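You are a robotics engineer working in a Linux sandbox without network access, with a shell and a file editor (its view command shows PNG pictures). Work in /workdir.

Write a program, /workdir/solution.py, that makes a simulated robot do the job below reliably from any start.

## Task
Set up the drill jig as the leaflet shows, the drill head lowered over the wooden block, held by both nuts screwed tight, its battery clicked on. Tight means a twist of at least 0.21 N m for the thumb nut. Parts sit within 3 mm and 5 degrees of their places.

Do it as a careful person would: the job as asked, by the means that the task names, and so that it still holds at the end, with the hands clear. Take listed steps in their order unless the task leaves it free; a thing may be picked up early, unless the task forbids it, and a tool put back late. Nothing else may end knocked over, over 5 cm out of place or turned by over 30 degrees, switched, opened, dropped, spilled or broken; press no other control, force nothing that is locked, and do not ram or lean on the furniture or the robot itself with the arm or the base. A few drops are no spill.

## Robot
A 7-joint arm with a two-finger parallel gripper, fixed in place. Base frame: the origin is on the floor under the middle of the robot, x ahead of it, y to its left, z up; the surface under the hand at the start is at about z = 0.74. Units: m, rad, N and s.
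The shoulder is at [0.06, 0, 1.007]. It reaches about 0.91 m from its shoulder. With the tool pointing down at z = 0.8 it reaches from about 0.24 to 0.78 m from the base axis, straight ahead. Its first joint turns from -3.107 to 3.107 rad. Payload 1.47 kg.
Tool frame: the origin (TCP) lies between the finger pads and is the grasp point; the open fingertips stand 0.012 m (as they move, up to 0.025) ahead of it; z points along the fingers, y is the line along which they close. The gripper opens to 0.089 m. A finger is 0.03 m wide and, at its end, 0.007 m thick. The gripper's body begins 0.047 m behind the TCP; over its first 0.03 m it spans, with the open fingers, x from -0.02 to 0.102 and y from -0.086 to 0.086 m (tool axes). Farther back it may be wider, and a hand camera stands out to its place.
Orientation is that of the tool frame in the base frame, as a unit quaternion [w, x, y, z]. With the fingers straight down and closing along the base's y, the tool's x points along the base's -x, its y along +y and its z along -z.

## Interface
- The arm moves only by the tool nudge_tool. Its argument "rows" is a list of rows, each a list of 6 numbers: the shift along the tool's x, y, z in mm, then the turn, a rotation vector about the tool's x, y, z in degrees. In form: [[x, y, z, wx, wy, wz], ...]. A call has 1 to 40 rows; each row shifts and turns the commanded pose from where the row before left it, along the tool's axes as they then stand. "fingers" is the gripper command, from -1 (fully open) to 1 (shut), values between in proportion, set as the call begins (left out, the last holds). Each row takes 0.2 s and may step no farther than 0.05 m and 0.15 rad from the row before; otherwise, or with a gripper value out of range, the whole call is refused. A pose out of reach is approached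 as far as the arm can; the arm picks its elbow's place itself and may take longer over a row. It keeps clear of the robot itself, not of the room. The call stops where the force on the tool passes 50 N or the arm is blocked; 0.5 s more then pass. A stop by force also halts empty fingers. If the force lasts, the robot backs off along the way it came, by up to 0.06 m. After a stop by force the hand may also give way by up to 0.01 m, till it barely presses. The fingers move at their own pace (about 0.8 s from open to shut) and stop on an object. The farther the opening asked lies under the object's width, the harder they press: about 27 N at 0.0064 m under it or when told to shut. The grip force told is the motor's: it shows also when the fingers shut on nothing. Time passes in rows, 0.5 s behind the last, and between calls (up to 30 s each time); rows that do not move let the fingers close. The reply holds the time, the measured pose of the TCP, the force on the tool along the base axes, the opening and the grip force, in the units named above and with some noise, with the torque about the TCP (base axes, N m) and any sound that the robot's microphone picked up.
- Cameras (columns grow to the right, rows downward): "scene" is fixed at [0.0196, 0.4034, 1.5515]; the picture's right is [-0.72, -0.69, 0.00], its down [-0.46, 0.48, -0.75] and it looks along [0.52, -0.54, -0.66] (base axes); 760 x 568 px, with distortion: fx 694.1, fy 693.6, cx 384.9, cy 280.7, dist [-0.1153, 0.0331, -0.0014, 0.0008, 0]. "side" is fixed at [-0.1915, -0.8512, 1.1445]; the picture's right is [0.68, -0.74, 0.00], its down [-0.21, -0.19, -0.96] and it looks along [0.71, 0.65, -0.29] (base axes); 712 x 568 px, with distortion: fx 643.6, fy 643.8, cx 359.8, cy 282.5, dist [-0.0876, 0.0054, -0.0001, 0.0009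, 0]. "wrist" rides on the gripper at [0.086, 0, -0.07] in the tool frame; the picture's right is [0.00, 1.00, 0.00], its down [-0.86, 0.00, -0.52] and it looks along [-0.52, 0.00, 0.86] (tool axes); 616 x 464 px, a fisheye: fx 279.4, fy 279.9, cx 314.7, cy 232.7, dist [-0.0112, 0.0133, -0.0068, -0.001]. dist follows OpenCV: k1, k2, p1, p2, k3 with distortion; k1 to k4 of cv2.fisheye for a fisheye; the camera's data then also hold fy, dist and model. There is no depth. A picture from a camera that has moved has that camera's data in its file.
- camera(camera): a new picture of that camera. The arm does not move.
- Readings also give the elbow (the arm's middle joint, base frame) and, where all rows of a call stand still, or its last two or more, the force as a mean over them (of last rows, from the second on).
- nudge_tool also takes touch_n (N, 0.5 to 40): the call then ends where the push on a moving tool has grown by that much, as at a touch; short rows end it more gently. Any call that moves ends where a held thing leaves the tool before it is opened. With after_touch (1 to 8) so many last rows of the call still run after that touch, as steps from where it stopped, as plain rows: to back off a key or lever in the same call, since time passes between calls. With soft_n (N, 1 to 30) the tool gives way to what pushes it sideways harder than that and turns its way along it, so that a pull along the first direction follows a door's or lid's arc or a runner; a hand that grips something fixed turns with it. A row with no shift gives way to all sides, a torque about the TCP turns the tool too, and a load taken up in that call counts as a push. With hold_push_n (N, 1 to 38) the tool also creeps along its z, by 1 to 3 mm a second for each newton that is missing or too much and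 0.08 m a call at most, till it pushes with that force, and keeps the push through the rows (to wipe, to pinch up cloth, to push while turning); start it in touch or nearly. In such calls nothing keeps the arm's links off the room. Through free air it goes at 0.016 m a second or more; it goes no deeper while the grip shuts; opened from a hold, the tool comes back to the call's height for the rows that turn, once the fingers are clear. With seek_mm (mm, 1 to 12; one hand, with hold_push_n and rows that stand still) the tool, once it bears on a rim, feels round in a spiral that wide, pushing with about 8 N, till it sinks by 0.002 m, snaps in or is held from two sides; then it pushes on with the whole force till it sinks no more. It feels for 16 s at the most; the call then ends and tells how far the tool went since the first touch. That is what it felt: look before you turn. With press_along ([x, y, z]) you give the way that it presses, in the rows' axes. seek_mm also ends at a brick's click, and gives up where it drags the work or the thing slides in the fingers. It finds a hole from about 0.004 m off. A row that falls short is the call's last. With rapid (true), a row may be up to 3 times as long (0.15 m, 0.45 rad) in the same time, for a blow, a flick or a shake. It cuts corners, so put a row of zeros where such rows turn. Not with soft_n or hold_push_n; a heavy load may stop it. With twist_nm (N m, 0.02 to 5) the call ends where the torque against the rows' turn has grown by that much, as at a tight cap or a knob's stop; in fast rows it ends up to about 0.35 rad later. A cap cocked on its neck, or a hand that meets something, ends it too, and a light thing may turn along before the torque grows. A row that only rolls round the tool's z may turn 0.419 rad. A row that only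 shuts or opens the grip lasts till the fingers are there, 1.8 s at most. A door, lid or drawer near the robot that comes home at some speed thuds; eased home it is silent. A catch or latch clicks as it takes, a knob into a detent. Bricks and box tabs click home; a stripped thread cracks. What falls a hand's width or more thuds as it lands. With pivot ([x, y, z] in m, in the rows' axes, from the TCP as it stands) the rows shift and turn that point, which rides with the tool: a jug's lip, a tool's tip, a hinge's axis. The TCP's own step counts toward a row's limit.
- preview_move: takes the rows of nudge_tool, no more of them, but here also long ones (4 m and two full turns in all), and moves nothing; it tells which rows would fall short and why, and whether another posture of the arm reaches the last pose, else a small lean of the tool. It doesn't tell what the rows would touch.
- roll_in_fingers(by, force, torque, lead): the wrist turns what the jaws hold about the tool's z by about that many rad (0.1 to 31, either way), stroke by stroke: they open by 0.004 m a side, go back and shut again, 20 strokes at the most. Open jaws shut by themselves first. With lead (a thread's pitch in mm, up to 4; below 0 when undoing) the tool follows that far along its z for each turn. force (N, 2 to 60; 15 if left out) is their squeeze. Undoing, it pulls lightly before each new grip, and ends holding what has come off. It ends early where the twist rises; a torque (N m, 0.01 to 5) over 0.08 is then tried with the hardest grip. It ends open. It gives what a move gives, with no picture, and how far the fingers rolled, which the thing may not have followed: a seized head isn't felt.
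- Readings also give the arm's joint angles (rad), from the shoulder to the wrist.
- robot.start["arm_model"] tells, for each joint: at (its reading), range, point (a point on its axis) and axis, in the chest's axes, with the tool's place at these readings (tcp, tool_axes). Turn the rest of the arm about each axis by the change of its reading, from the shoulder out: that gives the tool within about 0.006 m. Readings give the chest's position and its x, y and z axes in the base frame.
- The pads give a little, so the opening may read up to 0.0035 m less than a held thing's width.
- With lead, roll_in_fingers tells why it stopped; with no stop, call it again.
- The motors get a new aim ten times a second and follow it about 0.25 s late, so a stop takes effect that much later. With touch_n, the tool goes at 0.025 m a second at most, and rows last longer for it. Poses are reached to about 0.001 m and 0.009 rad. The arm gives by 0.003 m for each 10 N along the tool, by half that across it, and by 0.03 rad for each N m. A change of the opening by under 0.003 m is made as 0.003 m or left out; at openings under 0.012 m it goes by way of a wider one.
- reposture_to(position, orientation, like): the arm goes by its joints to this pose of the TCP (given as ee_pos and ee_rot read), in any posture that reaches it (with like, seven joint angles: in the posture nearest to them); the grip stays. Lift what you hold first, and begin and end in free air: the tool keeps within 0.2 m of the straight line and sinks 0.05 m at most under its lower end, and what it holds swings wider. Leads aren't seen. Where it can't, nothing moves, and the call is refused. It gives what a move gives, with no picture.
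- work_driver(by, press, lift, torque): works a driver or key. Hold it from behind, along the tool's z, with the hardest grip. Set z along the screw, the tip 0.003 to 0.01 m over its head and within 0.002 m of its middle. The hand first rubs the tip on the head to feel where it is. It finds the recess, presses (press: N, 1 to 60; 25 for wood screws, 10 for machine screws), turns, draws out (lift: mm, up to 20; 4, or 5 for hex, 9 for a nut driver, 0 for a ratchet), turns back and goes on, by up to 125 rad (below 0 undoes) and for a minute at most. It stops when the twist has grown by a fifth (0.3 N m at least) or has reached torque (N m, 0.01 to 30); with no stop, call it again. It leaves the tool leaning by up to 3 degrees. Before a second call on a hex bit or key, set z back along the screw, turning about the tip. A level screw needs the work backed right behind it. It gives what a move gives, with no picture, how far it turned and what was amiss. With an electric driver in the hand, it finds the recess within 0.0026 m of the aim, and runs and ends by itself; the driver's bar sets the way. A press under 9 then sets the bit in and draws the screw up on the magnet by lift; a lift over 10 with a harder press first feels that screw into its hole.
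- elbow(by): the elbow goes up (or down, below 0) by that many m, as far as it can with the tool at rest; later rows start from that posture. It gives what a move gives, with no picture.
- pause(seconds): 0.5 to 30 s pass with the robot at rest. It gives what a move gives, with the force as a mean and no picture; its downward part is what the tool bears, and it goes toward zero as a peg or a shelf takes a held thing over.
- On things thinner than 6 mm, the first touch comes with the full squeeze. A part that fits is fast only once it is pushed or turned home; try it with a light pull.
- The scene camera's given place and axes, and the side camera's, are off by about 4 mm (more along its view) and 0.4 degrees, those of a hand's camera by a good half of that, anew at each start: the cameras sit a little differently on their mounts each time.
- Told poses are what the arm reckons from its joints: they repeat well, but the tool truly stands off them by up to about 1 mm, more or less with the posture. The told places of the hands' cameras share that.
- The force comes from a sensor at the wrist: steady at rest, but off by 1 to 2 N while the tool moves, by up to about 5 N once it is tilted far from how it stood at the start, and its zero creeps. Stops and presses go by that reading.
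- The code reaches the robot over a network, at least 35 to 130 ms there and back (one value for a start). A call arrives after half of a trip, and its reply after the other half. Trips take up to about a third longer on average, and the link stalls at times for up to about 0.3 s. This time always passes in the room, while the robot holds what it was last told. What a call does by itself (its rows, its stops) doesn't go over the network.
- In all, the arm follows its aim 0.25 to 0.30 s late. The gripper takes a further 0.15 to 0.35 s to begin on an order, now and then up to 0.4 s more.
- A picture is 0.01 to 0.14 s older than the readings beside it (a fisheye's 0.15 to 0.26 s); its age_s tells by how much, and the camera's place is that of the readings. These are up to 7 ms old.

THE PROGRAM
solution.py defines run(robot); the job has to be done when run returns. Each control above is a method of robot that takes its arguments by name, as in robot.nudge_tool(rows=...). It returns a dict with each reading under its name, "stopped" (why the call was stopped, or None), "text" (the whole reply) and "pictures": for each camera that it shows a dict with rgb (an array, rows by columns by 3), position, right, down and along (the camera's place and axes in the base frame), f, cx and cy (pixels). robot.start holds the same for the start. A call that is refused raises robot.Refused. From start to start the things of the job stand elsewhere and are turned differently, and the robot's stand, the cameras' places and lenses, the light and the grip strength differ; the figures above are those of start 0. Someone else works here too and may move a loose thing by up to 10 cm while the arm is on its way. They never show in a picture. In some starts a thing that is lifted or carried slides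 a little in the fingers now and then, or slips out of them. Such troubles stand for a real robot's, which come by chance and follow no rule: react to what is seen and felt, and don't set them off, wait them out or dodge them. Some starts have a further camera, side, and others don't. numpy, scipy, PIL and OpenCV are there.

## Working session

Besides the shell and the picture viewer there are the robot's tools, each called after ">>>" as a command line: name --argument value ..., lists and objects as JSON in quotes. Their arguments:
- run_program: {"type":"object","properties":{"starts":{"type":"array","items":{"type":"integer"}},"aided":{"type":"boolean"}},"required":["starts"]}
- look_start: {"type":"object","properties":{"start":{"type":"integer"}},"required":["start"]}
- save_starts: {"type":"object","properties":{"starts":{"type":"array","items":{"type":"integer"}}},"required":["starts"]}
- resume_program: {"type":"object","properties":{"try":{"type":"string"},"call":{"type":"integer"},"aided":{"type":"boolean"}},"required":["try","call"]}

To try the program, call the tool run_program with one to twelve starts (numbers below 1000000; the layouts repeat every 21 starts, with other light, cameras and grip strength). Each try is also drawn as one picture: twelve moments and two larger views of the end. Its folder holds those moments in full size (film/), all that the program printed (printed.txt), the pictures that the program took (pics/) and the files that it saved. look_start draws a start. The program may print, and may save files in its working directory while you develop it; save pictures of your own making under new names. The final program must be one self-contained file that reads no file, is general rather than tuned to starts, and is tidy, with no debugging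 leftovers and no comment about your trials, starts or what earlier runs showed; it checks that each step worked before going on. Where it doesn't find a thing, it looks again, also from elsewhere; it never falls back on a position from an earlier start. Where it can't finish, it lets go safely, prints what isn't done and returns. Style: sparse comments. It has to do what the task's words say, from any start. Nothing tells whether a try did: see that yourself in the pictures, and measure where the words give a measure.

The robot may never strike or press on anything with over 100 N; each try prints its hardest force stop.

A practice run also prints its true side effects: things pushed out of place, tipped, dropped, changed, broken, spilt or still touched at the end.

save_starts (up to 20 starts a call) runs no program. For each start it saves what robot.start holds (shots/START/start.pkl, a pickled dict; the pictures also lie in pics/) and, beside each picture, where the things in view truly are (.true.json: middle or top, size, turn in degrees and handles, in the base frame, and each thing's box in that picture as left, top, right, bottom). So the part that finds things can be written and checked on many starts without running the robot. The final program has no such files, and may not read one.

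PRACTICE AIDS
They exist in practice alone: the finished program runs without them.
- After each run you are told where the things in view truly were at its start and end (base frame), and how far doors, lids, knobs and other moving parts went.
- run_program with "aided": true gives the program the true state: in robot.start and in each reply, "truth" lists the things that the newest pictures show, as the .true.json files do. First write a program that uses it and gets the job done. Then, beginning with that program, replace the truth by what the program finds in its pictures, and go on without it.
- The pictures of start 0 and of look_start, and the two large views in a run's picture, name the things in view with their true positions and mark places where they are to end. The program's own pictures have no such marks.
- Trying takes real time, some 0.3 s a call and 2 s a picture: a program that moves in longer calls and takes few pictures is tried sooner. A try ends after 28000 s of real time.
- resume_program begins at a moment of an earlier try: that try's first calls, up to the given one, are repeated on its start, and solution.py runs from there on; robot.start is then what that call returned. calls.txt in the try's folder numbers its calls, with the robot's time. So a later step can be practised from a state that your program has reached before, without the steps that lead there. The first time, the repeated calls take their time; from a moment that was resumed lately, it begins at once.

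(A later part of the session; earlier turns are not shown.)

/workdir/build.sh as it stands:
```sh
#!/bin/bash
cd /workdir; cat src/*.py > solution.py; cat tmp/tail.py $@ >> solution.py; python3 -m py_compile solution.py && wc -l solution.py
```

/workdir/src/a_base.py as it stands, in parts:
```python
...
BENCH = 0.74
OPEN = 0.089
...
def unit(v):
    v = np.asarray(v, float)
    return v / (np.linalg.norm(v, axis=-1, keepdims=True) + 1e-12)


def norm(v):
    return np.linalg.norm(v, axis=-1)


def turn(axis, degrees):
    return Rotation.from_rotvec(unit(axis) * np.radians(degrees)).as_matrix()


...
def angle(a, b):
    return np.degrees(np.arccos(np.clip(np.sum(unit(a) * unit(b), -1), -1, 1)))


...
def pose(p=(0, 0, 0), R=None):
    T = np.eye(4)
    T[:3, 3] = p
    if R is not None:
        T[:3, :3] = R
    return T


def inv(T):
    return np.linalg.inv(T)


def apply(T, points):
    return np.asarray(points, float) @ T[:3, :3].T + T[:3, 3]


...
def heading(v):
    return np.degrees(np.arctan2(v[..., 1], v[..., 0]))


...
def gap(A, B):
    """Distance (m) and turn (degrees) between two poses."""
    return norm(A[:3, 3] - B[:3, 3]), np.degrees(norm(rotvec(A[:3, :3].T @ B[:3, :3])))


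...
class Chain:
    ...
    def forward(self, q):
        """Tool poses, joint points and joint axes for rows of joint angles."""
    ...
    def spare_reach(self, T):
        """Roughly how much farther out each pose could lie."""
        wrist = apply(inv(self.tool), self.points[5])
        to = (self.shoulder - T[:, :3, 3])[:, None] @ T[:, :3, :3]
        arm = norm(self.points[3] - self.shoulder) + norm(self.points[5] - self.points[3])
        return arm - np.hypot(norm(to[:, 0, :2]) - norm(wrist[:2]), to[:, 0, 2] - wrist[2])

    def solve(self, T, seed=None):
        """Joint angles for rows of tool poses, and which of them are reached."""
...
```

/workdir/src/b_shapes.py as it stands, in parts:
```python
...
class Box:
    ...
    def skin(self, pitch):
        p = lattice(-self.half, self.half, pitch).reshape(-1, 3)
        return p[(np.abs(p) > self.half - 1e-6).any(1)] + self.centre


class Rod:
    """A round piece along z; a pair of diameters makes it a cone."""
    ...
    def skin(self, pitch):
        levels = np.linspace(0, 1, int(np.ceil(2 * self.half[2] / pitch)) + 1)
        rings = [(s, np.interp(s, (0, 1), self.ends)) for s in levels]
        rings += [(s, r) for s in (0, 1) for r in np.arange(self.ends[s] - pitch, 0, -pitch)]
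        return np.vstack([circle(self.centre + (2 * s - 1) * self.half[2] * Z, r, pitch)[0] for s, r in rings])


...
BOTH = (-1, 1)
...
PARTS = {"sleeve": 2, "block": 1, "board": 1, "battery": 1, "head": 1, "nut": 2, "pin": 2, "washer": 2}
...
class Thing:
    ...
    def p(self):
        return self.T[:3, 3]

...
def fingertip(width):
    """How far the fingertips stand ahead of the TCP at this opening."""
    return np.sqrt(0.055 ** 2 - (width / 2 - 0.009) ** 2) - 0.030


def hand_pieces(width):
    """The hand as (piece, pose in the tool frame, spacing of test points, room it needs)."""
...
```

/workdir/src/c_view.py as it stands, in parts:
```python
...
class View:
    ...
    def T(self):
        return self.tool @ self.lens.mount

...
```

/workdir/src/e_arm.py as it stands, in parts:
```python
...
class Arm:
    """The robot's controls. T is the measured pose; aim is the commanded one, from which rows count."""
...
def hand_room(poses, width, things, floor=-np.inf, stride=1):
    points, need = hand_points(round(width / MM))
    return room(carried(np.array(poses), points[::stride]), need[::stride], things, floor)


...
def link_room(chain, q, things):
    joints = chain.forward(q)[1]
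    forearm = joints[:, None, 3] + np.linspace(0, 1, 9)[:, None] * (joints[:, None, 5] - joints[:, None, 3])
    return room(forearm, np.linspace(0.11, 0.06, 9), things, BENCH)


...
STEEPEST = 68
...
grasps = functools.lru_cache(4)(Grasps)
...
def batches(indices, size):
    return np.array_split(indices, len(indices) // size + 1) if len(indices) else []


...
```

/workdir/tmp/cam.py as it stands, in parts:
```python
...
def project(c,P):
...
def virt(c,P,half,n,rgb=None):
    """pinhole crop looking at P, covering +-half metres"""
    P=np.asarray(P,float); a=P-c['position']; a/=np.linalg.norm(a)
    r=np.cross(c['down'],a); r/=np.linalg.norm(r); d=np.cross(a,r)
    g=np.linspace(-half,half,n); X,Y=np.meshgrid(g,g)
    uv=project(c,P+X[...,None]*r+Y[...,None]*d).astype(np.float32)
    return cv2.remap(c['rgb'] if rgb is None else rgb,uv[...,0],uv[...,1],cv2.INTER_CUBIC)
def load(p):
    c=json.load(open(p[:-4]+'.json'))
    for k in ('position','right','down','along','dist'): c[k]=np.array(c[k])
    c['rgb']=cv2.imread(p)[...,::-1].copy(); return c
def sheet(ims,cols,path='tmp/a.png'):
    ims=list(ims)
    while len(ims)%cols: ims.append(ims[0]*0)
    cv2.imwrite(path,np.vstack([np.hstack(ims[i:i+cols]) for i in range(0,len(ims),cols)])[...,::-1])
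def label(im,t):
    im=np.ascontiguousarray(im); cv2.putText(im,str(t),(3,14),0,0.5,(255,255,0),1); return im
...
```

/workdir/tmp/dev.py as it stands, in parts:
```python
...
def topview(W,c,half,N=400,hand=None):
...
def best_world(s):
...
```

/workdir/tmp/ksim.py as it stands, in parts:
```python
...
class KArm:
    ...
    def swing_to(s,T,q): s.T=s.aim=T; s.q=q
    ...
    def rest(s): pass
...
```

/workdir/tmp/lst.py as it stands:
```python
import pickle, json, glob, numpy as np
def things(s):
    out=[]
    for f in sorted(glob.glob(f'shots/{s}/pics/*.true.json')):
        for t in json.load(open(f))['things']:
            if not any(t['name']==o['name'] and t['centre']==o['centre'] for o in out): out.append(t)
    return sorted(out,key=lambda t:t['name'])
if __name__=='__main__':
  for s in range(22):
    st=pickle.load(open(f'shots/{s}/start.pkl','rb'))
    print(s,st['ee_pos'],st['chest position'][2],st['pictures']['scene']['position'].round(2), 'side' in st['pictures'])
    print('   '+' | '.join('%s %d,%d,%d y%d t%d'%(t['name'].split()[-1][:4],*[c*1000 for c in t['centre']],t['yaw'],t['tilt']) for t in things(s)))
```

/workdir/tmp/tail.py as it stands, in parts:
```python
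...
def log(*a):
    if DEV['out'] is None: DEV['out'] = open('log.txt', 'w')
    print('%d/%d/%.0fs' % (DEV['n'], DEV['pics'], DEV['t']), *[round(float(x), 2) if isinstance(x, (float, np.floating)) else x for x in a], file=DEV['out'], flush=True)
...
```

View /workdir/start0/pics/000_scene.png

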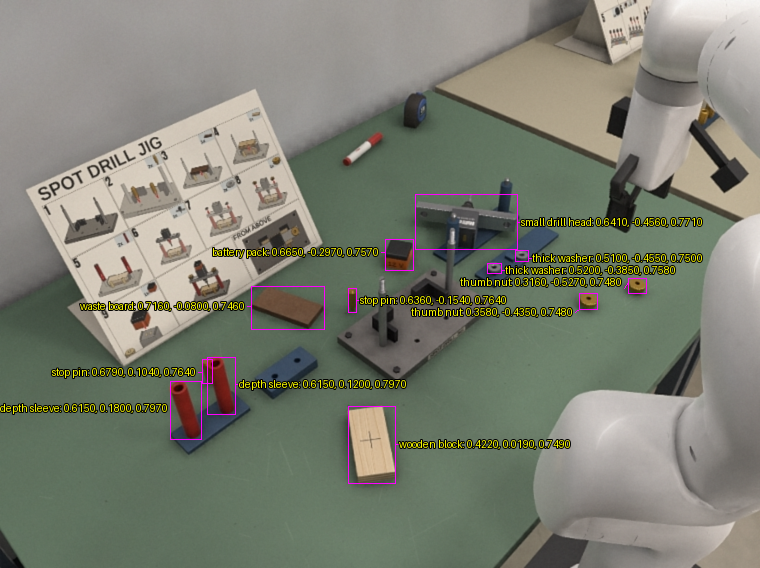

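```bash
cd /workdir && export OMP_NUM_THREADS=1 OPENBLAS_NUM_THREADS=1 && sleep 45; tail -2 tmp/k1.txt; cat > tmp/t1.py <<'E'
from dev import *
ims=[]
for s,k in ((1,'battery'),(18,'battery'),(9,'battery'),(7,'nut'),(2,'board'),(12,'board')):
    W=best_world(s); t=max([w for w in W if w.kind==k],key=lambda t:norm(t.p[:2]))
    print(s,k,t.p,'r %.3f'%norm(t.p[:2]-[.06,0]),'yaw rel',(heading(t.T[:3,0])-heading(t.p[:2]-[.06,0])).round(),t.tilt, os.path.exists(f'tmp/world{s}.pkl'))
    ims.append(cam.label(topview(W,t.p,.22,330),f'{s} {k}'))
cam.sheet(ims,3,'tmp/a.png')
E
python3 tmp/t1.py
```

```text
10 boaF:0/0/14 FAIL (14s) blo:15/15/0 heaF:16/105/0 hea:30/60/0 was:10/30/0 nut:23/23/0 batF:38/38/0
5 boa:8/8/0 blo:15/15/0 hea:31/60/0 was:15/15/0 nut:30/30/0 bat:15/15/0
1 battery [ 0.73 -0.56  0.76] r 0.873 yaw rel -9.0 0 True
18 battery [ 0.77 -0.5   0.76] r 0.864 yaw rel -12.0 0 False
9 battery [ 0.68 -0.6   0.76] r 0.859 yaw rel 147.0 0 True
7 nut [ 0.68 -0.61  0.75] r 0.868 yaw rel 59.0 0 True
2 board [0.77 0.21 0.75] r 0.739 yaw rel 94.0 0 False
12 board [ 0.81 -0.15  0.75] r 0.770 yaw rel 66.0 0 True
```

View /workdir/tmp/a.png

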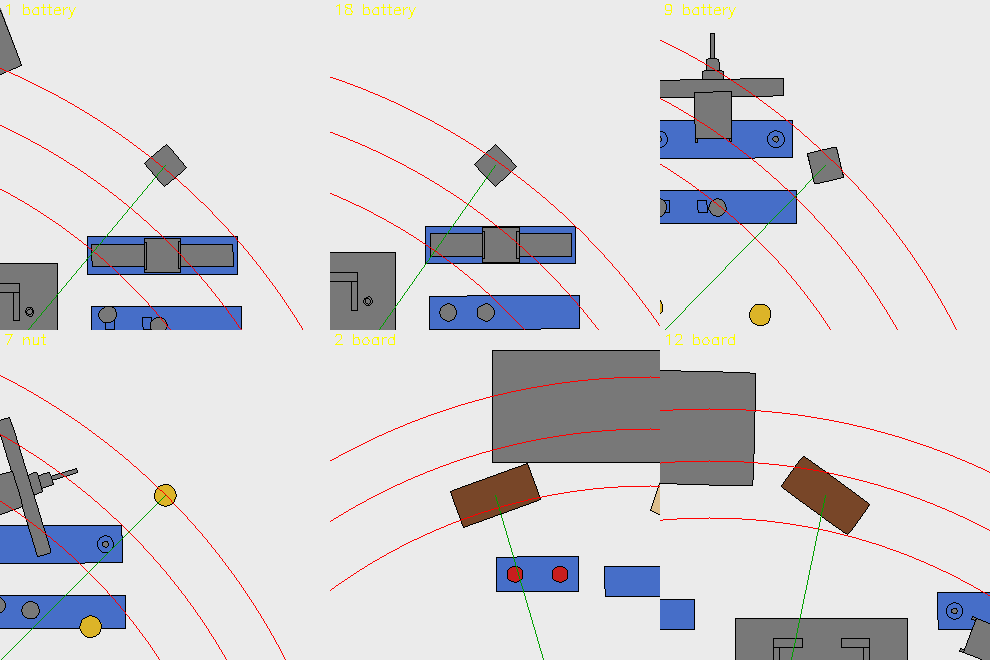

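```bash
cd /workdir && export OMP_NUM_THREADS=1 OPENBLAS_NUM_THREADS=1 && cat > tmp/t2.py <<'E'
from dev import *
for s,k in ((1,'battery'),(18,'battery'),(9,'battery'),(7,'nut'),(14,'nut')):
    W=best_world(s); t=max([w for w in W if w.kind==k],key=lambda t:norm(t.p[:2]))
    st=pickle.load(open(f'/workdir/shots/{s}/start.pkl','rb')); ch=Chain(st)
    O=[w for w in W if w.kind not in PARTS]
    o=grasps(k,'fetch'); T=t.T@o.approach; widths=o.widths
    lean=angle(T[:,:3,2],-Z)
    lowest = T[:, 2, 3] + T[:, 2, 2] * fingertip(widths) - np.abs(T[:, 2, 0]) * 0.0155 - np.abs(T[:, 2, 1]) * widths / 2
    tipped = np.abs(T[:, 2, 1] - o.hold[:, :3, 1] @ t.T[2, :3])
    spare=ch.spare_reach(T)
    u=(lean<STEEPEST)&(lowest>BENCH+.0004)&(tipped<.27)
    print(s,k,ch.shoulder,'r',norm(t.p[:2]-ch.shoulder[:2]),len(T),u.sum(),'max spare',spare[u].max(),(u&(spare>.005)).sum())
    idx=np.flatnonzero(u)[np.argsort(-spare[u])][:300:40]
    q,ok=ch.solve(T[idx])
    for i,a,b in zip(idx,q,ok): print('  lean %.0f spare %.1f cost %.1f askew %.0f xz %.2f'%(lean[i],spare[i]*1e3,o.costs[i],gap(o.hold[i],o.approach[i])[1],T[i,2,0]),b,a,'hand',hand_room(T[[i]],widths[i]+.01,O,BENCH)*1e3,'link',link_room(ch,a[None],O)*1e3)
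print(ch.low,ch.high)
E
python3 tmp/t2.py
```

```text
1 battery [ 0.06 -0.    1.01] r 0.8724920534744142 92344 21820 max spare 0.03273799338275207 1300
  lean 60 spare 32.7 cost 2.6 askew 0 xz -0.87 True [-0.44  1.4  -0.4   1.02  0.33 -0.23 -2.95] hand [-26.86] link [-42.71]
  lean 60 spare 28.8 cost 1.5 askew 0 xz -0.87 True [-0.45  1.41 -0.41  0.98  0.34 -0.2  -2.95] hand [-22.99] link [-46.62]
  lean 53 spare 27.3 cost 4.2 askew 14 xz 0.79 True [-0.76  1.32  0.17  0.98  0.23 -0.06 -0.42] hand [-13.21] link [-60.34]
  lean 60 spare 26.0 cost 3.1 askew 0 xz -0.87 True [-0.45  1.41 -0.42  0.95  0.33 -0.17 -2.94] hand [-13.46] link [-50.6]
  lean 53 spare 25.1 cost 3.4 askew 7 xz -0.79 True [-0.66  1.31 -0.1   0.85 -1.04  0.19 -1.85] hand [-14.15] link [-36.39]
  lean 68 spare 24.5 cost 1.9 askew 7 xz 0.92 True [-0.36  1.63 -0.65  0.74  0.92 -0.23 -0.2 ] hand [-13.54] link [-50.74]
  lean 60 spare 23.5 cost 5.3 askew 24 xz 0.87 True [-0.74  1.36  0.18  0.76  1.41  0.14 -1.69] hand [-9.59] link [-36.6]
  lean 67 spare 22.7 cost 0.8 askew 0 xz 0.92 True [-0.48  1.6  -0.27  0.64  0.93 -0.29 -0.5 ] hand [-12.47] link [-41.49]
18 battery [ 0.06 -0.    1.01] r 0.8638720429415457 92344 21820 max spare 0.04150046305447863 1578
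  lean 67 spare 41.5 cost 2.2 askew 0 xz 0.92 True [-0.35  1.47 -0.28  0.92  0.78 -0.4  -0.3 ] hand [-15.08] link [-29.16]
  lean 60 spare 36.9 cost 3.4 askew 7 xz -0.86 True [-0.4   1.35 -0.3   1.05  0.35 -0.26 -2.95] hand [-18.44] link [-37.02]
  lean 54 spare 35.2 cost 3.5 askew 14 xz -0.77 True [-0.58  1.28 -0.05  1.06  0.03 -0.14 -2.81] hand [-13.13] link [-27.58]
  lean 60 spare 33.9 cost 3.1 askew 0 xz -0.87 True [-0.52  1.32 -0.35  0.82 -1.41  0.   -1.33] hand [-13.46] link [3.25]
  lean 68 spare 33.0 cost 1.9 askew 7 xz 0.92 True [-0.48  1.34 -0.3   0.81 -2.05  0.19  2.32] hand [-14.02] link [-30.67]
  lean 60 spare 32.3 cost 2.9 askew 7 xz 0.86 True [-0.41  1.38 -0.26  0.97  0.55 -0.23 -0.03] hand [-11.84] link [-39.78]
  lean 53 spare 31.4 cost 2.9 askew 7 xz -0.79 True [-0.57  1.28 -0.11  0.9  -1.15  0.19 -1.88] hand [-11.87] link [-21.63]
  lean 61 spare 30.7 cost 3.7 askew 14 xz 0.84 True [-0.52  1.36 -0.09  1.    0.27 -0.28  0.16] hand [-13.21] link [-39.3]
9 battery [ 0.06 -0.    1.01] r 0.8586287256876514 92344 21820 max spare 0.04116162330211315 1134
  lean 67 spare 41.2 cost 3.6 askew 14 xz 0.92 True [-0.66  1.26 -0.16  0.93 -2.03  0.33  2.36] hand [-5.55] link [30.]
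  lean 60 spare 34.5 cost 3.3 askew 7 xz 0.87 True [-0.67  1.27 -0.09  0.91 -1.55  0.4   1.9 ] hand [-12.79] link [30.]
  lean 53 spare 32.3 cost 3.3 askew 14 xz 0.79 True [-0.73  1.26 -0.1   0.92 -1.15  0.23  1.43] hand [-13.03] link [30.]
  lean 60 spare 31.0 cost 2.2 askew 7 xz 0.87 True [-0.68  1.28 -0.09  0.88 -1.51  0.39  1.86] hand [-12.79] link [30.]
  lean 67 spare 29.5 cost 2.2 askew 0 xz 0.92 True [-0.61  1.3  -0.07  0.89 -1.67  0.61  2.09] hand [-11.6] link [30.]
  lean 60 spare 28.2 cost 1.9 askew 14 xz 0.87 True [-0.72  1.33 -0.14  0.82 -1.54  0.23  1.83] hand [-12.72] link [30.]
  lean 53 spare 27.2 cost 3.0 askew 7 xz 0.79 True [-0.69  1.28 -0.07  0.88 -1.17  0.38  1.52] hand [-12.79] link [30.]
  lean 53 spare 25.9 cost 3.3 askew 14 xz 0.79 True [-0.73  1.29 -0.09  0.86 -1.07  0.24  1.35] hand [-13.09] link [30.]
7 nut [0.06 0.   1.01] r 0.8683111146219423 526176 34776 max spare 0.022476416546552302 996
  lean 60 spare 22.5 cost 1.4 askew 0 xz -0.87 True [-1.02  1.45  0.42  0.9  -0.34 -0.17  2.95] hand [-27.72] link [23.76]
  lean 67 spare 20.7 cost 0.8 askew 0 xz -0.92 True [-0.86  1.4   0.15  0.72  1.84  0.3   1.  ] hand [-47.37] link [30.]
  lean 68 spare 19.6 cost 3.0 askew 7 xz -0.92 True [-0.56  1.55 -0.41  0.81  0.48 -0.32 -2.95] hand [-43.57] link [-22.32]
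  lean 61 spare 18.8 cost 4.1 askew 14 xz 0.84 True [-0.75  1.42 -0.23  0.68 -1.37  0.09  1.96] hand [-14.34] link [30.]
  lean 61 spare 18.0 cost 4.1 askew 14 xz -0.84 True [-0.71  1.44 -0.1   0.86  0.24 -0.22 -2.95] hand [-27.15] link [9.73]
  lean 60 spare 17.4 cost 1.7 askew 0 xz -0.87 True [-0.83  1.4   0.12  0.71  1.38  0.24  1.48] hand [-24.17] link [30.]
  lean 68 spare 16.9 cost 2.9 askew 7 xz -0.92 False [-0.8   1.85 -0.01  0.05 -1.22  0.22 -1.96] hand [-45.23] link [26.6]
  lean 60 spare 16.4 cost 2.7 askew 7 xz 0.86 True [-0.75  1.42 -0.16  0.67 -1.34  0.15  1.47] hand [-14.12] link [30.]
14 nut [ 0.06 -0.    1.01] r 0.8422422612146697 526176 34776 max spare 0.04763536070240548 2084
  lean 60 spare 47.6 cost 1.4 askew 0 xz 0.87 True [-0.96  1.33  0.26  1.11 -0.54 -0.3   0.13] hand [-11.41] link [25.73]
  lean 60 spare 45.8 cost 0.8 askew 0 xz 0.87 True [-0.71  1.29 -0.01  1.16  0.03 -0.35 -0.01] hand [-13.53] link [11.05]
  lean 67 spare 44.8 cost 1.7 askew 0 xz -0.92 True [-0.61  1.24 -0.14  0.97 -2.02  0.37 -0.79] hand [-42.75] link [19.99]
  lean 68 spare 44.1 cost 2.9 askew 7 xz -0.92 True [-0.6   1.25 -0.2   0.95 -2.1   0.3  -0.56] hand [-44.76] link [26.07]
  lean 67 spare 43.2 cost 1.6 askew 0 xz 0.92 True [-0.51  1.43 -0.2   0.99  0.62 -0.45 -0.24] hand [-12.4] link [-30.88]
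  lean 60 spare 42.7 cost 2.7 askew 7 xz 0.86 True [-0.58  1.32 -0.15  1.09  0.4  -0.32 -0.  ] hand [-13.77] link [-3.84]
  lean 67 spare 42.2 cost 1.6 askew 0 xz -0.92 True [-0.62  1.25 -0.14  0.95 -2.01  0.36 -0.81] hand [-43.83] link [19.72]
  lean 67 spare 41.5 cost 1.6 askew 0 xz -0.92 True [-1.01  1.44  0.43  1.06 -0.4  -0.42  2.95] hand [-43.83] link [-6.74]
[-3.05 -2.02 -3.05 -0.05 -3.05 -1.66 -3.05] [3.05 2.06 3.05 3.16 3.05 3.11 3.05]
```

```bash
cd /workdir && export OMP_NUM_THREADS=1 OPENBLAS_NUM_THREADS=1 && cat > tmp/t2.py <<'E'
from dev import *
for s,k in ((1,'battery'),(18,'battery'),(9,'battery'),(7,'nut'),(14,'nut')):
    W=best_world(s); t=max([w for w in W if w.kind==k],key=lambda t:norm(t.p[:2]))
    st=pickle.load(open(f'/workdir/shots/{s}/start.pkl','rb')); ch=Chain(st)
    O=[w for w in W if w.kind not in PARTS]
    o=grasps(k,'fetch'); T=t.T@o.approach; widths=o.widths
    lean=angle(T[:,:3,2],-Z)
    lowest = T[:, 2, 3] + T[:, 2, 2] * fingertip(widths) - np.abs(T[:, 2, 0]) * 0.0155 - np.abs(T[:, 2, 1]) * widths / 2
    tipped = np.abs(T[:, 2, 1] - o.hold[:, :3, 1] @ t.T[2, :3])
    spare=ch.spare_reach(T)
    u=(lean<STEEPEST)&(lowest>BENCH+.0004)&(tipped<.27)&(spare>0)
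    idx=np.flatnonzero(u); idx=idx[np.argsort(-spare[idx])]
    hr=np.hstack([hand_room(T[b],widths[b[0]]+.012,O,BENCH,2) for b in batches(idx,100)])
    print(s,k,len(idx),(hr>0).sum())
    idx=idx[hr>-.008]; hr=hr[hr>-.008]
    q,ok=ch.solve(T[idx]); lr=link_room(ch,q,O)
    print('  near',len(idx),ok.sum(),(ok&(lr>0)).sum(),(ok&(lr>0)&(hr>0)).sum())
    for n in np.argsort(-np.minimum(hr,0)*3-spare[idx])[:6]:
        i=idx[n];print('  lean %.0f spare %.1f cost %.1f askew %.0f xz %.2f'%(lean[i],spare[i]*1e3,o.costs[i],gap(o.hold[i],o.approach[i])[1],T[i,2,0]),ok[n],q[n],'hand %.1f link %.1f'%(hr[n]*1e3,lr[n]*1e3))
print(apply(inv(ch.tool),ch.points)*1000, ch.at)
E
python3 tmp/t2.py; ls runs/012_start19/film | head -30; cat tmp/cam.py | head -60
```

```text
1 battery 1516 277
  near 667 661 0 0
  lean 67 spare 25.1 cost 3.6 askew 14 xz 0.92 True [-0.59  1.35 -0.11  0.8  -1.8   0.4   2.13] hand 0.7 link -34.9
  lean 67 spare 24.5 cost 4.3 askew 14 xz 0.92 True [-0.6   1.34 -0.11  0.8  -1.78  0.4   2.1 ] hand 0.8 link -33.9
  lean 67 spare 22.2 cost 3.1 askew 14 xz 0.92 True [-0.6   1.37 -0.11  0.77 -1.78  0.4   2.1 ] hand 0.8 link -37.3
  lean 60 spare 21.8 cost 4.1 askew 14 xz 0.87 True [-0.62  1.36 -0.1   0.78 -1.45  0.34  1.77] hand 0.8 link -38.9
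  lean 67 spare 21.6 cost 3.8 askew 14 xz 0.92 True [-0.6   1.37 -0.11  0.76 -1.76  0.39  2.07] hand 0.7 link -36.3
  lean 67 spare 21.0 cost 4.5 askew 14 xz 0.92 True [-0.61  1.36 -0.11  0.76 -1.74  0.39  2.05] hand 0.8 link -35.1
18 battery 1732 101
  near 470 467 3 0
  lean 53 spare 37.6 cost 2.6 askew 0 xz 0.79 True [-0.57  1.26 -0.18  0.96 -1.02  0.06  1.28] hand -7.4 link -5.9
  lean 45 spare 16.3 cost 1.9 askew 0 xz -0.71 True [-0.59  1.31 -0.04  0.82 -0.48  0.26 -2.49] hand -0.3 link -25.5
  lean 45 spare 14.8 cost 3.1 askew 0 xz -0.71 True [-0.59  1.32 -0.04  0.8  -0.47  0.28 -2.51] hand 2.6 link -23.5
  lean 45 spare 17.7 cost 2.2 askew 0 xz -0.71 True [-0.59  1.3  -0.04  0.84 -0.49  0.26 -2.48] hand -1.0 link -24.7
  lean 45 spare 16.7 cost 3.9 askew 7 xz -0.70 True [-0.61  1.31 -0.03  0.85 -0.22  0.19 -2.68] hand -0.9 link -23.9
  lean 45 spare 13.7 cost 3.3 askew 7 xz 0.70 True [-0.57  1.33 -0.05  0.77 -0.66  0.36  0.74] hand -0.0 link -26.9
9 battery 1324 75
  near 190 190 179 74
  lean 60 spare 37.9 cost 5.3 askew 24 xz 0.87 True [-0.54  1.36 -0.29  1.02  0.55 -0.24 -0.13] hand 2.3 link 30.0
  lean 67 spare 40.6 cost 4.3 askew 14 xz 0.92 True [-0.66  1.26 -0.16  0.93 -2.01  0.32  2.33] hand -1.3 link 30.0
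  lean 60 spare 36.1 cost 4.2 askew 24 xz 0.87 True [-0.54  1.38 -0.28  1.    0.58 -0.24 -0.16] hand 2.4 link 27.7
  lean 67 spare 35.7 cost 5.2 askew 24 xz 0.92 True [-0.59  1.45 -0.16  0.94  0.57 -0.42 -0.25] hand 0.9 link -0.9
  lean 60 spare 33.6 cost 3.8 askew 24 xz 0.87 True [-0.54  1.4  -0.3   0.97  0.59 -0.23 -0.16] hand 0.3 link 26.4
  lean 60 spare 34.7 cost 4.8 askew 24 xz 0.87 True [-0.54  1.38 -0.31  0.99  0.56 -0.23 -0.13] hand -0.4 link 30.0
7 nut 1224 0
  near 54 52 52 0
  lean 45 spare 2.9 cost 3.4 askew 7 xz 0.70 True [-0.82  1.47  0.04  0.55  0.5   0.4  -0.54] hand -2.3 link 30.0
  lean 45 spare 9.8 cost 2.2 askew 0 xz 0.71 True [-0.8   1.38  0.03  0.73  0.35  0.27 -0.48] hand -5.5 link 30.0
  lean 45 spare 1.7 cost 2.8 askew 7 xz 0.70 True [-0.82  1.5   0.04  0.5   0.48  0.42 -0.52] hand -3.4 link 30.0
  lean 45 spare 5.8 cost 2.9 askew 7 xz 0.70 True [-0.82  1.43  0.04  0.63  0.54  0.37 -0.58] hand -4.8 link 30.0
  lean 60 spare 2.2 cost 2.8 askew 7 xz 0.86 True [-0.89  1.57  0.06  0.41  1.17  0.6  -1.4 ] hand -3.7 link 30.0
  lean 68 spare 6.7 cost 3.0 askew 7 xz 0.92 True [-0.9   1.5   0.07  0.56  1.51  0.58 -1.74] hand -5.2 link 30.0
14 nut 2298 13
  near 343 341 276 5
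  lean 60 spare 46.1 cost 0.8 askew 0 xz 0.87 True [-0.96  1.34  0.27  1.09 -0.55 -0.29  0.14] hand -7.5 link 25.0
  lean 60 spare 46.5 cost 1.9 askew 0 xz 0.87 True [-0.96  1.33  0.27  1.1  -0.55 -0.29  0.12] hand -8.0 link 30.0
  lean 67 spare 45.7 cost 0.8 askew 0 xz 0.92 True [-0.84  1.24  0.16  0.98  2.07  0.35 -2.4 ] hand -7.9 link 30.0
  lean 67 spare 44.3 cost 1.7 askew 0 xz 0.92 True [-0.91  1.41  0.16  1.02 -0.54 -0.47  0.21] hand -7.5 link -5.2
  lean 68 spare 44.5 cost 3.0 askew 7 xz 0.92 True [-1.    1.46  0.29  0.94 -0.77 -0.42  0.4 ] hand -7.7 link -5.4
  lean 68 spare 44.0 cost 3.0 askew 7 xz 0.92 True [-0.84  1.24  0.12  0.98  1.97  0.41 -2.18] hand -7.7 link 30.0
[[ 299.98 -113.81  131.31]
 [ 299.98 -113.81  131.31]
 [ 351.46 -283.41 -101.98]
 [ 313.97 -258.14 -128.61]
 [  55.44  -51.9  -246.85]
 [  55.44  -51.9  -246.85]
 [  -0.03    0.03 -149.8 ]] [ 1.28 -0.65 -0.58  2.   -0.34  1.7  -2.39]
00_0s.png
01_45s.png
02_106s.png
03_132s.png
04_186s.png
05_264s.png
06_361s.png
07_498s.png
08_765s.png
09_947s.png
10_1112s.png
11_1285s.png
import numpy as np, cv2, json, pickle
def project(c,P):
    P=np.asarray(P,float); q=P-np.asarray(c['position'])
    x,y,z=q@np.asarray(c['right']),q@np.asarray(c['down']),q@np.asarray(c['along'])
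    d=c['dist']
    if c['model']=='fisheye':
        r=np.hypot(x,y)+1e-12; th=np.arctan2(r,z); t2=th*th
        s=th*(1+t2*(d[0]+t2*(d[1]+t2*(d[2]+t2*d[3]))))/r
        u,v=x*s,y*s
    else:
        x=x/z;y=y/z;r2=x*x+y*y;k=1+r2*(d[0]+r2*(d[1]+r2*d[4]))
        u=x*k+2*d[2]*x*y+d[3]*(r2+2*x*x); v=y*k+d[2]*(r2+2*y*y)+2*d[3]*x*y
    return np.stack([c['f']*u+c['cx'],c['fy']*v+c['cy']],-1)
def virt(c,P,half,n,rgb=None):
    """pinhole crop looking at P, covering +-half metres"""
    P=np.asarray(P,float); a=P-c['position']; a/=np.linalg.norm(a)
    r=np.cross(c['down'],a); r/=np.linalg.norm(r); d=np.cross(a,r)
    g=np.linspace(-half,half,n); X,Y=np.meshgrid(g,g)
    uv=project(c,P+X[...,None]*r+Y[...,None]*d).astype(np.float32)
    return cv2.remap(c['rgb'] if rgb is None else rgb,uv[...,0],uv[...,1],cv2.INTER_CUBIC)
def load(p):
    c=json.load(open(p[:-4]+'.json'))
    for k in ('position','right','down','along','dist'): c[k]=np.array(c[k])
    c['rgb']=cv2.imread(p)[...,::-1].copy(); return c
def sheet(ims,cols,path='tmp/a.png'):
    ims=list(ims)
    while len(ims)%cols: ims.append(ims[0]*0)
    cv2.imwrite(path,np.vstack([np.hstack(ims[i:i+cols]) for i in range(0,len(ims),cols)])[...,::-1])
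def label(im,t):
    im=np.ascontiguousarray(im); cv2.putText(im,str(t),(3,14),0,0.5,(255,255,0),1); return im
def ray(c,uv):
    K=np.array([[c['f'],0,c['cx']],[0,c['fy'],c['cy']],[0,0,1]])
    p=np.array(uv,float).reshape(-1,1,2)
    n=(cv2.fisheye.undistortPoints(p,K,c['dist']) if c['model']=='fisheye' else cv2.undistortPoints(p,K,c['dist']))[:,0]
    d=n[:,:1]*c['right']+n[:,1:]*c['down']+c['along']; return d/np.linalg.norm(d,axis=1,keepdims=True)
def tri(*obs):
    A=np.zeros((3,3));b=np.zeros(3)
    for c,uv in obs:
        d=ray(c,uv)[0]; M=np.eye(3)-np.outer(d,d); A+=M; b+=M@c['position']
    return np.linalg.solve(A,b)
def plane(c,O,U,V,hu,hv,res,grid=0.01):
    O,U,V=map(np.array,(O,U,V))
    a=np.arange(-hu,hu,res); b=np.arange(hv,-hv,-res); A,B=np.meshgrid(a,b)
    uv=project(c,O+A[...,None]*U+B[...,None]*V).astype(np.float32)
    im=cv2.remap(c['rgb'],uv[...,0],uv[...,1],cv2.INTER_CUBIC)
    im=(255*(im/255.)**0.7).astype('uint8')
    for i in range(-40,41):
        for j in range(-40,41):
            cv2.circle(im,(int(round((i*grid+hu)/res)),int(round((hv-j*grid)/res))),1 if (i%5 or j%5) else 2,(255,0,0) if i and j else (0,255,255),-1)
    return im
```

View /workdir/start0/pics/000_side.png

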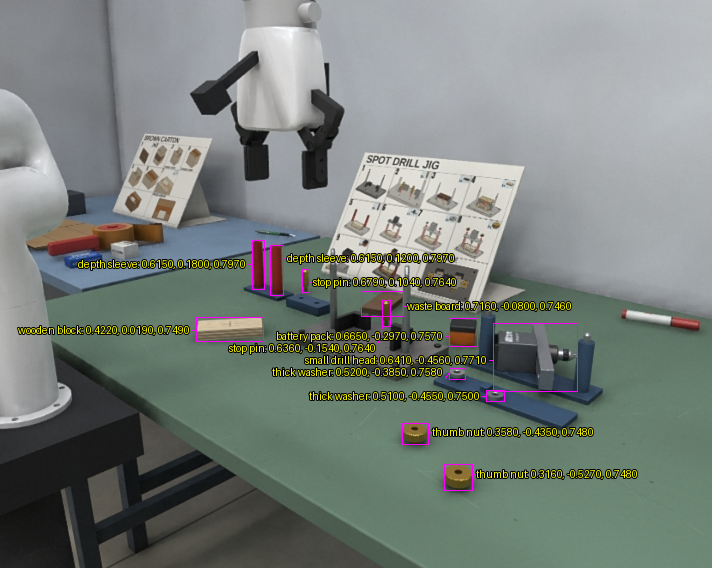

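```bash
cd /workdir && cat > tmp/x_arm.py <<'E'
def _run(robot):
    arm=Arm(robot); out=[]
    for q in ([-.7,.35,0,1.5,0,.9,0],[-.7,.5,0,1.3,1.5,.2,0],[-.7,.9,0,1.2,0,0,0],[-.7,.9,0,1.2,-1.5,0,0],[-.2,.4,0,1.5,0,.3,0],[-.2,.4,0,1.5,-1.5,.3,0],[-.2,.4,0,1.5,.8,.3,0]):
        q=np.array(q,float); T=arm.chain.forward(q[None])[0][0]
        log(T[:3,3],T[:3,2])
        if T[2,3]<.95: continue
        try: arm.swing_to(T,q)
        except Trouble: continue
        arm.rest(); out.append((arm.q,{c:robot.camera(camera=c)['pictures'][c] for c in ('scene','side')}))
    pickle.dump(out,open('arm.pkl','wb'))
E
cat > tmp/t3.py <<'E'
from dev import *
st=pickle.load(open(f'/workdir/shots/0/start.pkl','rb')); ch=Chain(st)
for q in ([-.7,.35,0,1.5,0,.9,0],[-.7,.5,0,1.3,1.5,.2,0],[-.7,.9,0,1.2,0,0,0],[-.7,.9,0,1.2,-1.5,0,0],[-.2,.4,0,1.5,0,.3,0],[-.2,.4,0,1.5,-1.5,.3,0],[-.2,.4,0,1.5,.8,.3,0]):
    T,P,A=ch.forward(np.array([q],float)); print(T[0,:3,3],T[0,:3,2],P[0,5],P[0,3],A[0,4],A[0,5],A[0,3])
E
python3 tmp/t3.py; ./build.sh tmp/x_arm.py
```

```text
[ 0.57 -0.43  1.05] [ 0.29 -0.25 -0.92] [ 0.44 -0.32  1.24] [ 0.17 -0.1   1.26] [ 0.73 -0.62 -0.28] [ 0.64  0.76 -0.  ] [ 0.64  0.76 -0.  ]
[ 0.65 -0.53  1.18] [ 0.85 -0.46 -0.24] [ 0.47 -0.35  1.24] [ 0.2  -0.12  1.24] [ 0.74 -0.63 -0.23] [ 0.22 -0.09  0.97] [ 0.64  0.76 -0.  ]
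[ 0.71 -0.55  0.98] [ 0.66 -0.56 -0.5 ] [ 0.52 -0.38  1.04] [ 0.26 -0.17  1.15] [ 0.66 -0.56 -0.5 ] [ 0.64  0.76 -0.  ] [ 0.64  0.76 -0.  ]
[ 0.73 -0.47  0.92] [ 0.66 -0.56 -0.5 ] [ 0.52 -0.38  1.04] [ 0.26 -0.17  1.15] [ 0.66 -0.56 -0.5 ] [-0.34  0.38 -0.86] [ 0.64  0.76 -0.  ]
[ 0.8  -0.15  1.14] [ 0.79 -0.16 -0.59] [ 0.56 -0.1   1.22] [ 0.22 -0.03  1.26] [ 0.93 -0.19 -0.32] [ 0.2   0.98 -0.  ] [ 0.2   0.98 -0.  ]
[ 0.8  -0.15  1.14] [ 0.82 -0.47 -0.33] [ 0.56 -0.1   1.22] [ 0.22 -0.03  1.26] [ 0.93 -0.19 -0.32] [-0.3   0.13 -0.94] [ 0.2   0.98 -0.  ]
[ 0.8  -0.15  1.14] [ 0.86  0.04 -0.5 ] [ 0.56 -0.1   1.22] [ 0.22 -0.03  1.26] [ 0.93 -0.19 -0.32] [0.37 0.64 0.68] [ 0.2   0.98 -0.  ]
1645 solution.py
```

>>> run_program --starts '[0]' --aided true

```text
start 0: the program ran to its end; ended at 23 s after 24 calls; force stops 0; side effects: none; picture: runs/013_start0/film.png
truly, at the start (base frame, m): waste board middle [0.716, -0.08, 0.746], turned 18.0 degrees; wooden block middle [0.422, 0.019, 0.749], turned -37.0 degrees; stop pin middle [0.679, 0.104, 0.764], turned 142.0 degrees; depth sleeve middle [0.615, 0.18, 0.797], turned -90.0 degrees; thick washer middle [0.52, -0.385, 0.758], turned -90.0 degrees; stop pin middle [0.636, -0.154, 0.764], turned -101.0 degrees; depth sleeve middle [0.615, 0.12, 0.797], turned -90.0 degrees; thick washer middle [0.51, -0.455, 0.75], turned -86.0 degrees; small drill head middle [0.641, -0.456, 0.771], turned -149.0 degrees; thumb nut middle [0.358, -0.435, 0.748], turned -112.0 degrees; thumb nut middle [0.316, -0.527, 0.748], turned 95.0 degrees; battery pack middle [0.665, -0.297, 0.757], turned -151.0 degrees
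truly, at the end (base frame, m): waste board middle [0.716, -0.08, 0.746], turned 18.0 degrees; wooden block middle [0.422, 0.019, 0.749], turned -37.0 degrees; stop pin middle [0.679, 0.104, 0.764], turned 142.0 degrees; depth sleeve middle [0.615, 0.18, 0.797], turned -90.0 degrees; thick washer middle [0.52, -0.385, 0.758], turned -90.0 degrees; stop pin middle [0.636, -0.154, 0.764], turned -101.0 degrees; depth sleeve middle [0.615, 0.12, 0.797], turned -90.0 degrees; thick washer middle [0.51, -0.455, 0.75], turned -86.0 degrees; small drill head middle [0.641, -0.456, 0.771], turned -149.0 degrees; thumb nut middle [0.358, -0.435, 0.748], turned -112.0 degrees; thumb nut middle [0.316, -0.527, 0.748], turned 95.0 degrees; battery pack middle [0.665, -0.297, 0.757], turned -151.0 degrees; leaflet middle [0.897, -0.026, 0.873], turned -90.0 degrees
```

```bash
cd /workdir && export OMP_NUM_THREADS=1 OPENBLAS_NUM_THREADS=1 && cat > tmp/t3.py <<'E'
from dev import *
st=pickle.load(open(f'/workdir/shots/0/start.pkl','rb')); ch=Chain(st)
D=pickle.load(open('runs/013_start0/arm.pkl','rb'))
def balls(q):
    T,P,A=ch.forward(q[None]); P,A,T=P[0],A[0],T[0]
    w,f,s=P[5],A[4],A[5]
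    B=[(w,.045),(w+.05*s,.045),(w+.045*s-.06*f,.045),(w+.02*s-.11*f,.05)]+[(w-d*f,.05) for d in (.16,.2,.24)]+[(P[3],.06)]
    B+=[(apply(T,[0,0,-z]),.043) for z in (.16,.2,.25)]
    return B
ims=[]
for n,(q,pics) in enumerate(D):
    for c in ('side','scene'):
        p=dict(pics[c]); 
        for k in ('position','right','down','along','dist'): p[k]=np.array(p[k])
        im=p['rgb'].copy()
        B=balls(q)
        for b,r in B:
            a=unit(b-p['position']); u=unit(np.cross(a,Z)); v=np.cross(a,u); t=np.linspace(0,6.3,30)[:,None]
            cv2.polylines(im,[np.rint(cam.project(p,b+r*(np.cos(t)*u+np.sin(t)*v))).astype(np.int32)],False,(255,0,0))
        ims.append(cam.label(cam.virt(p,B[0][0],.26,330,im),f'{n} {c}'))
cam.sheet(ims[:12],4)
E
python3 tmp/t3.py
```

```text
(no output)
```

View /workdir/tmp/a.png

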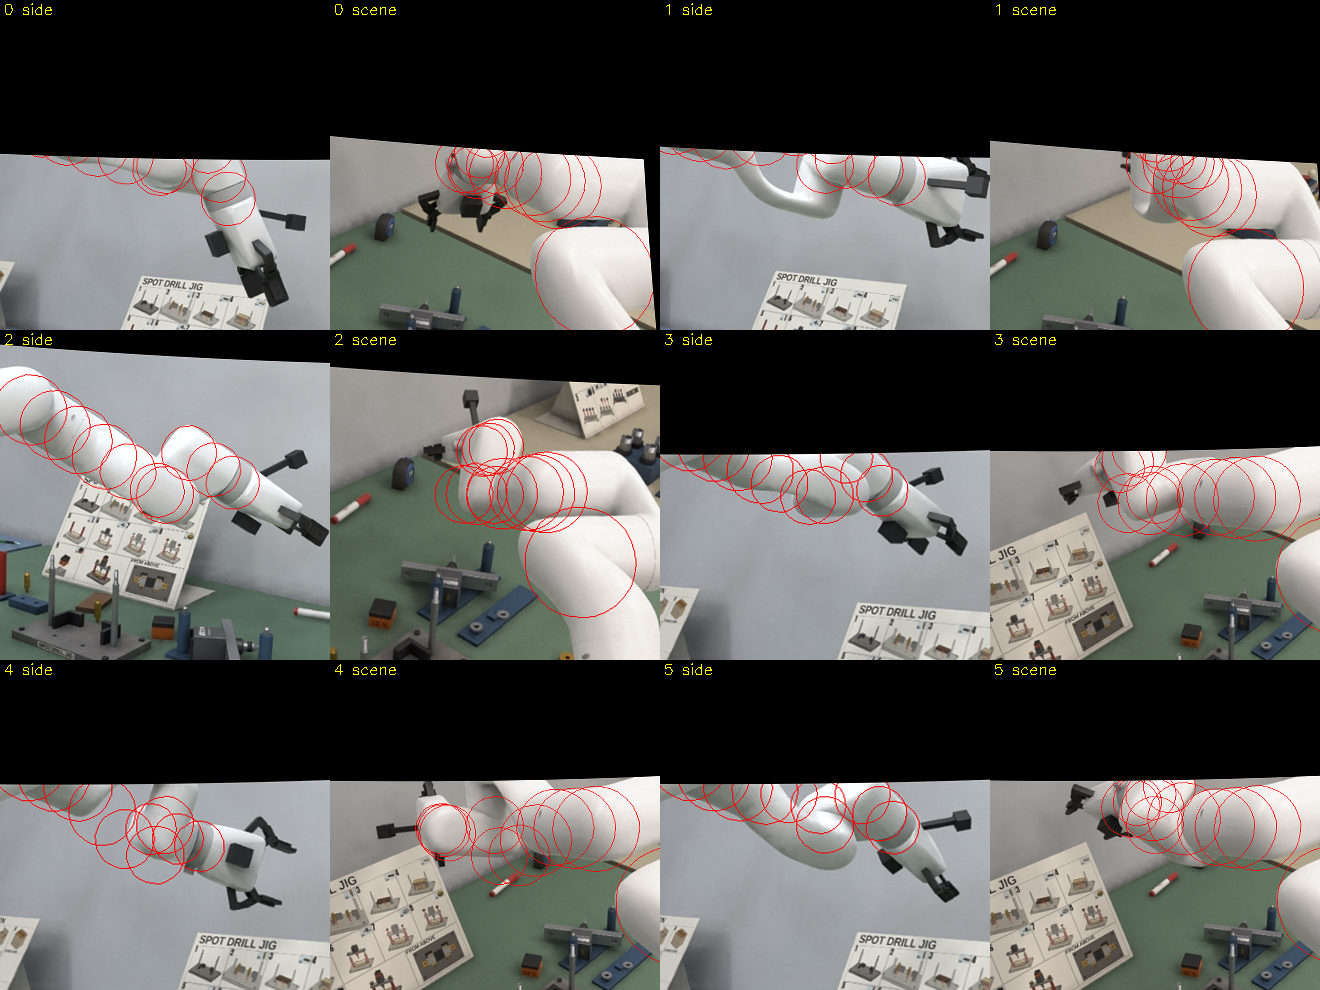

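```bash
cd /workdir && export OMP_NUM_THREADS=1 OPENBLAS_NUM_THREADS=1 && python3 - <<'E'
s=open('tmp/t3.py').read()
a=s.index("    B=[(w,.045)"); b=s.index("    B+=[(apply")
s=s[:a]+"    B=[(w-a*f-b*s,r) for a,b,r in ((0,0,.046),(0,.04,.044),(0,.07,.046),(.06,.06,.04),(.11,.03,.043),(.16,0,.048),(.2,0,.048),(.25,0,.05))]+[(P[3],.06),(P[3]-.06*A[3],.06),(w-.27*f-.06*A[3],.055)]\n"+s[b:]
s=s.replace("cam.sheet(ims[:12],4)","cam.sheet([ims[i] for i in (2,4,5,7,9,10)],3)")
open('tmp/t3.py','w').write(s)
E
python3 tmp/t3.py
```

```text
(no output)
```

View /workdir/tmp/a.png

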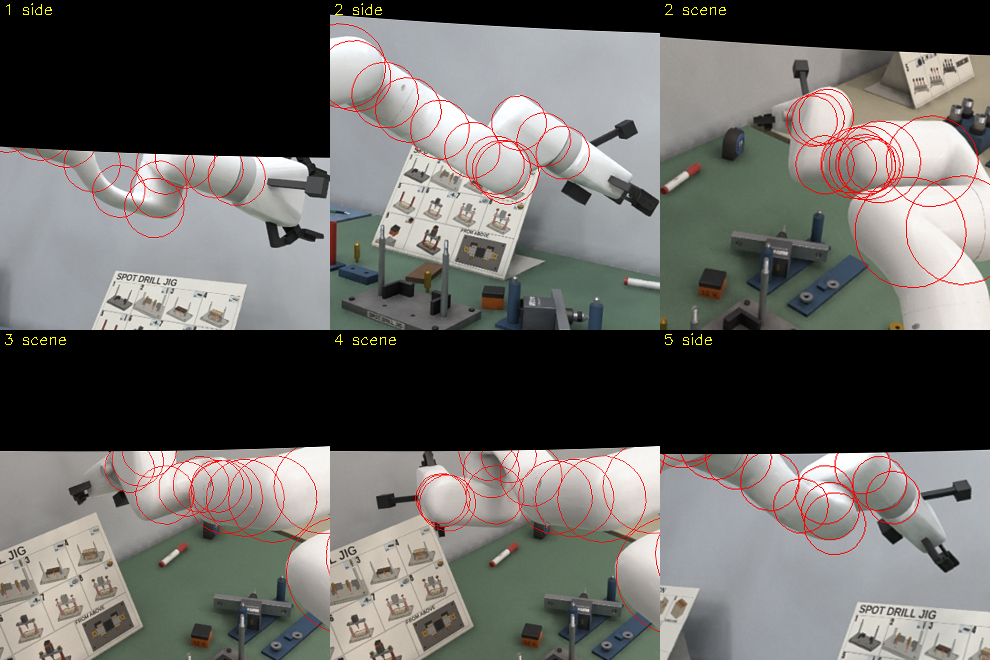

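```bash
cd /workdir && export OMP_NUM_THREADS=1 OPENBLAS_NUM_THREADS=1 && cat > tmp/t4.py <<'E'
from dev import *
st=pickle.load(open(f'/workdir/shots/0/start.pkl','rb')); ch=Chain(st)
D=pickle.load(open('runs/013_start0/arm.pkl','rb'))
D.append((np.array(st['joint angles']),st['pictures']))
def body():
    P=[(Rod((78,38),(-150,-46)),pose())]
    for s in BOTH: P+=[(Rod((68,36),(-96,0)),pose([0,s*.033,-.047],turn(X,-s*15))),(Rod((72,38),(-96,0)),pose([0,s*.017,-.047],turn(X,-s*8)))]
    return P
ims=[]
for n,c in ((2,'side'),(4,'side'),(len(D)-1,'side'),(len(D)-1,'scene'),(0,'side'),(5,'side')):
    q,pics=D[n]; p=dict(pics[c]); T=ch.forward(q[None])[0][0]
    for k in ('position','right','down','along','dist'): p[k]=np.array(p[k])
    im=cv2.resize(p['rgb'],None,fx=3,fy=3,interpolation=cv2.INTER_CUBIC)
    for k in('f','fy'): p[k]*=3
    for k in('cx','cy'): p[k]=p[k]*3+1
    pts=np.vstack([apply(T@A,b.skin(.004)) for b,A in body()])
    cv2.polylines(im,[cv2.convexHull(np.rint(cam.project(p,pts)).astype(np.int32))],True,(255,0,0))
    for b,A,_,_ in hand_pieces(OPEN)[:10]+hand_pieces(OPEN)[12:]: cv2.polylines(im,[cv2.convexHull(np.rint(cam.project(p,apply(T@A,b.skin(.004)))).astype(np.int32))],True,(0,255,0))
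    ims.append(cam.label(cam.virt(p,apply(T,[0,0,-.08]),.13,400,im),f'{n} {c} {unit(apply(inv(T),p["position"]))}'))
cam.sheet(ims,3)
E
python3 tmp/t4.py
```

```text
(no output)
```

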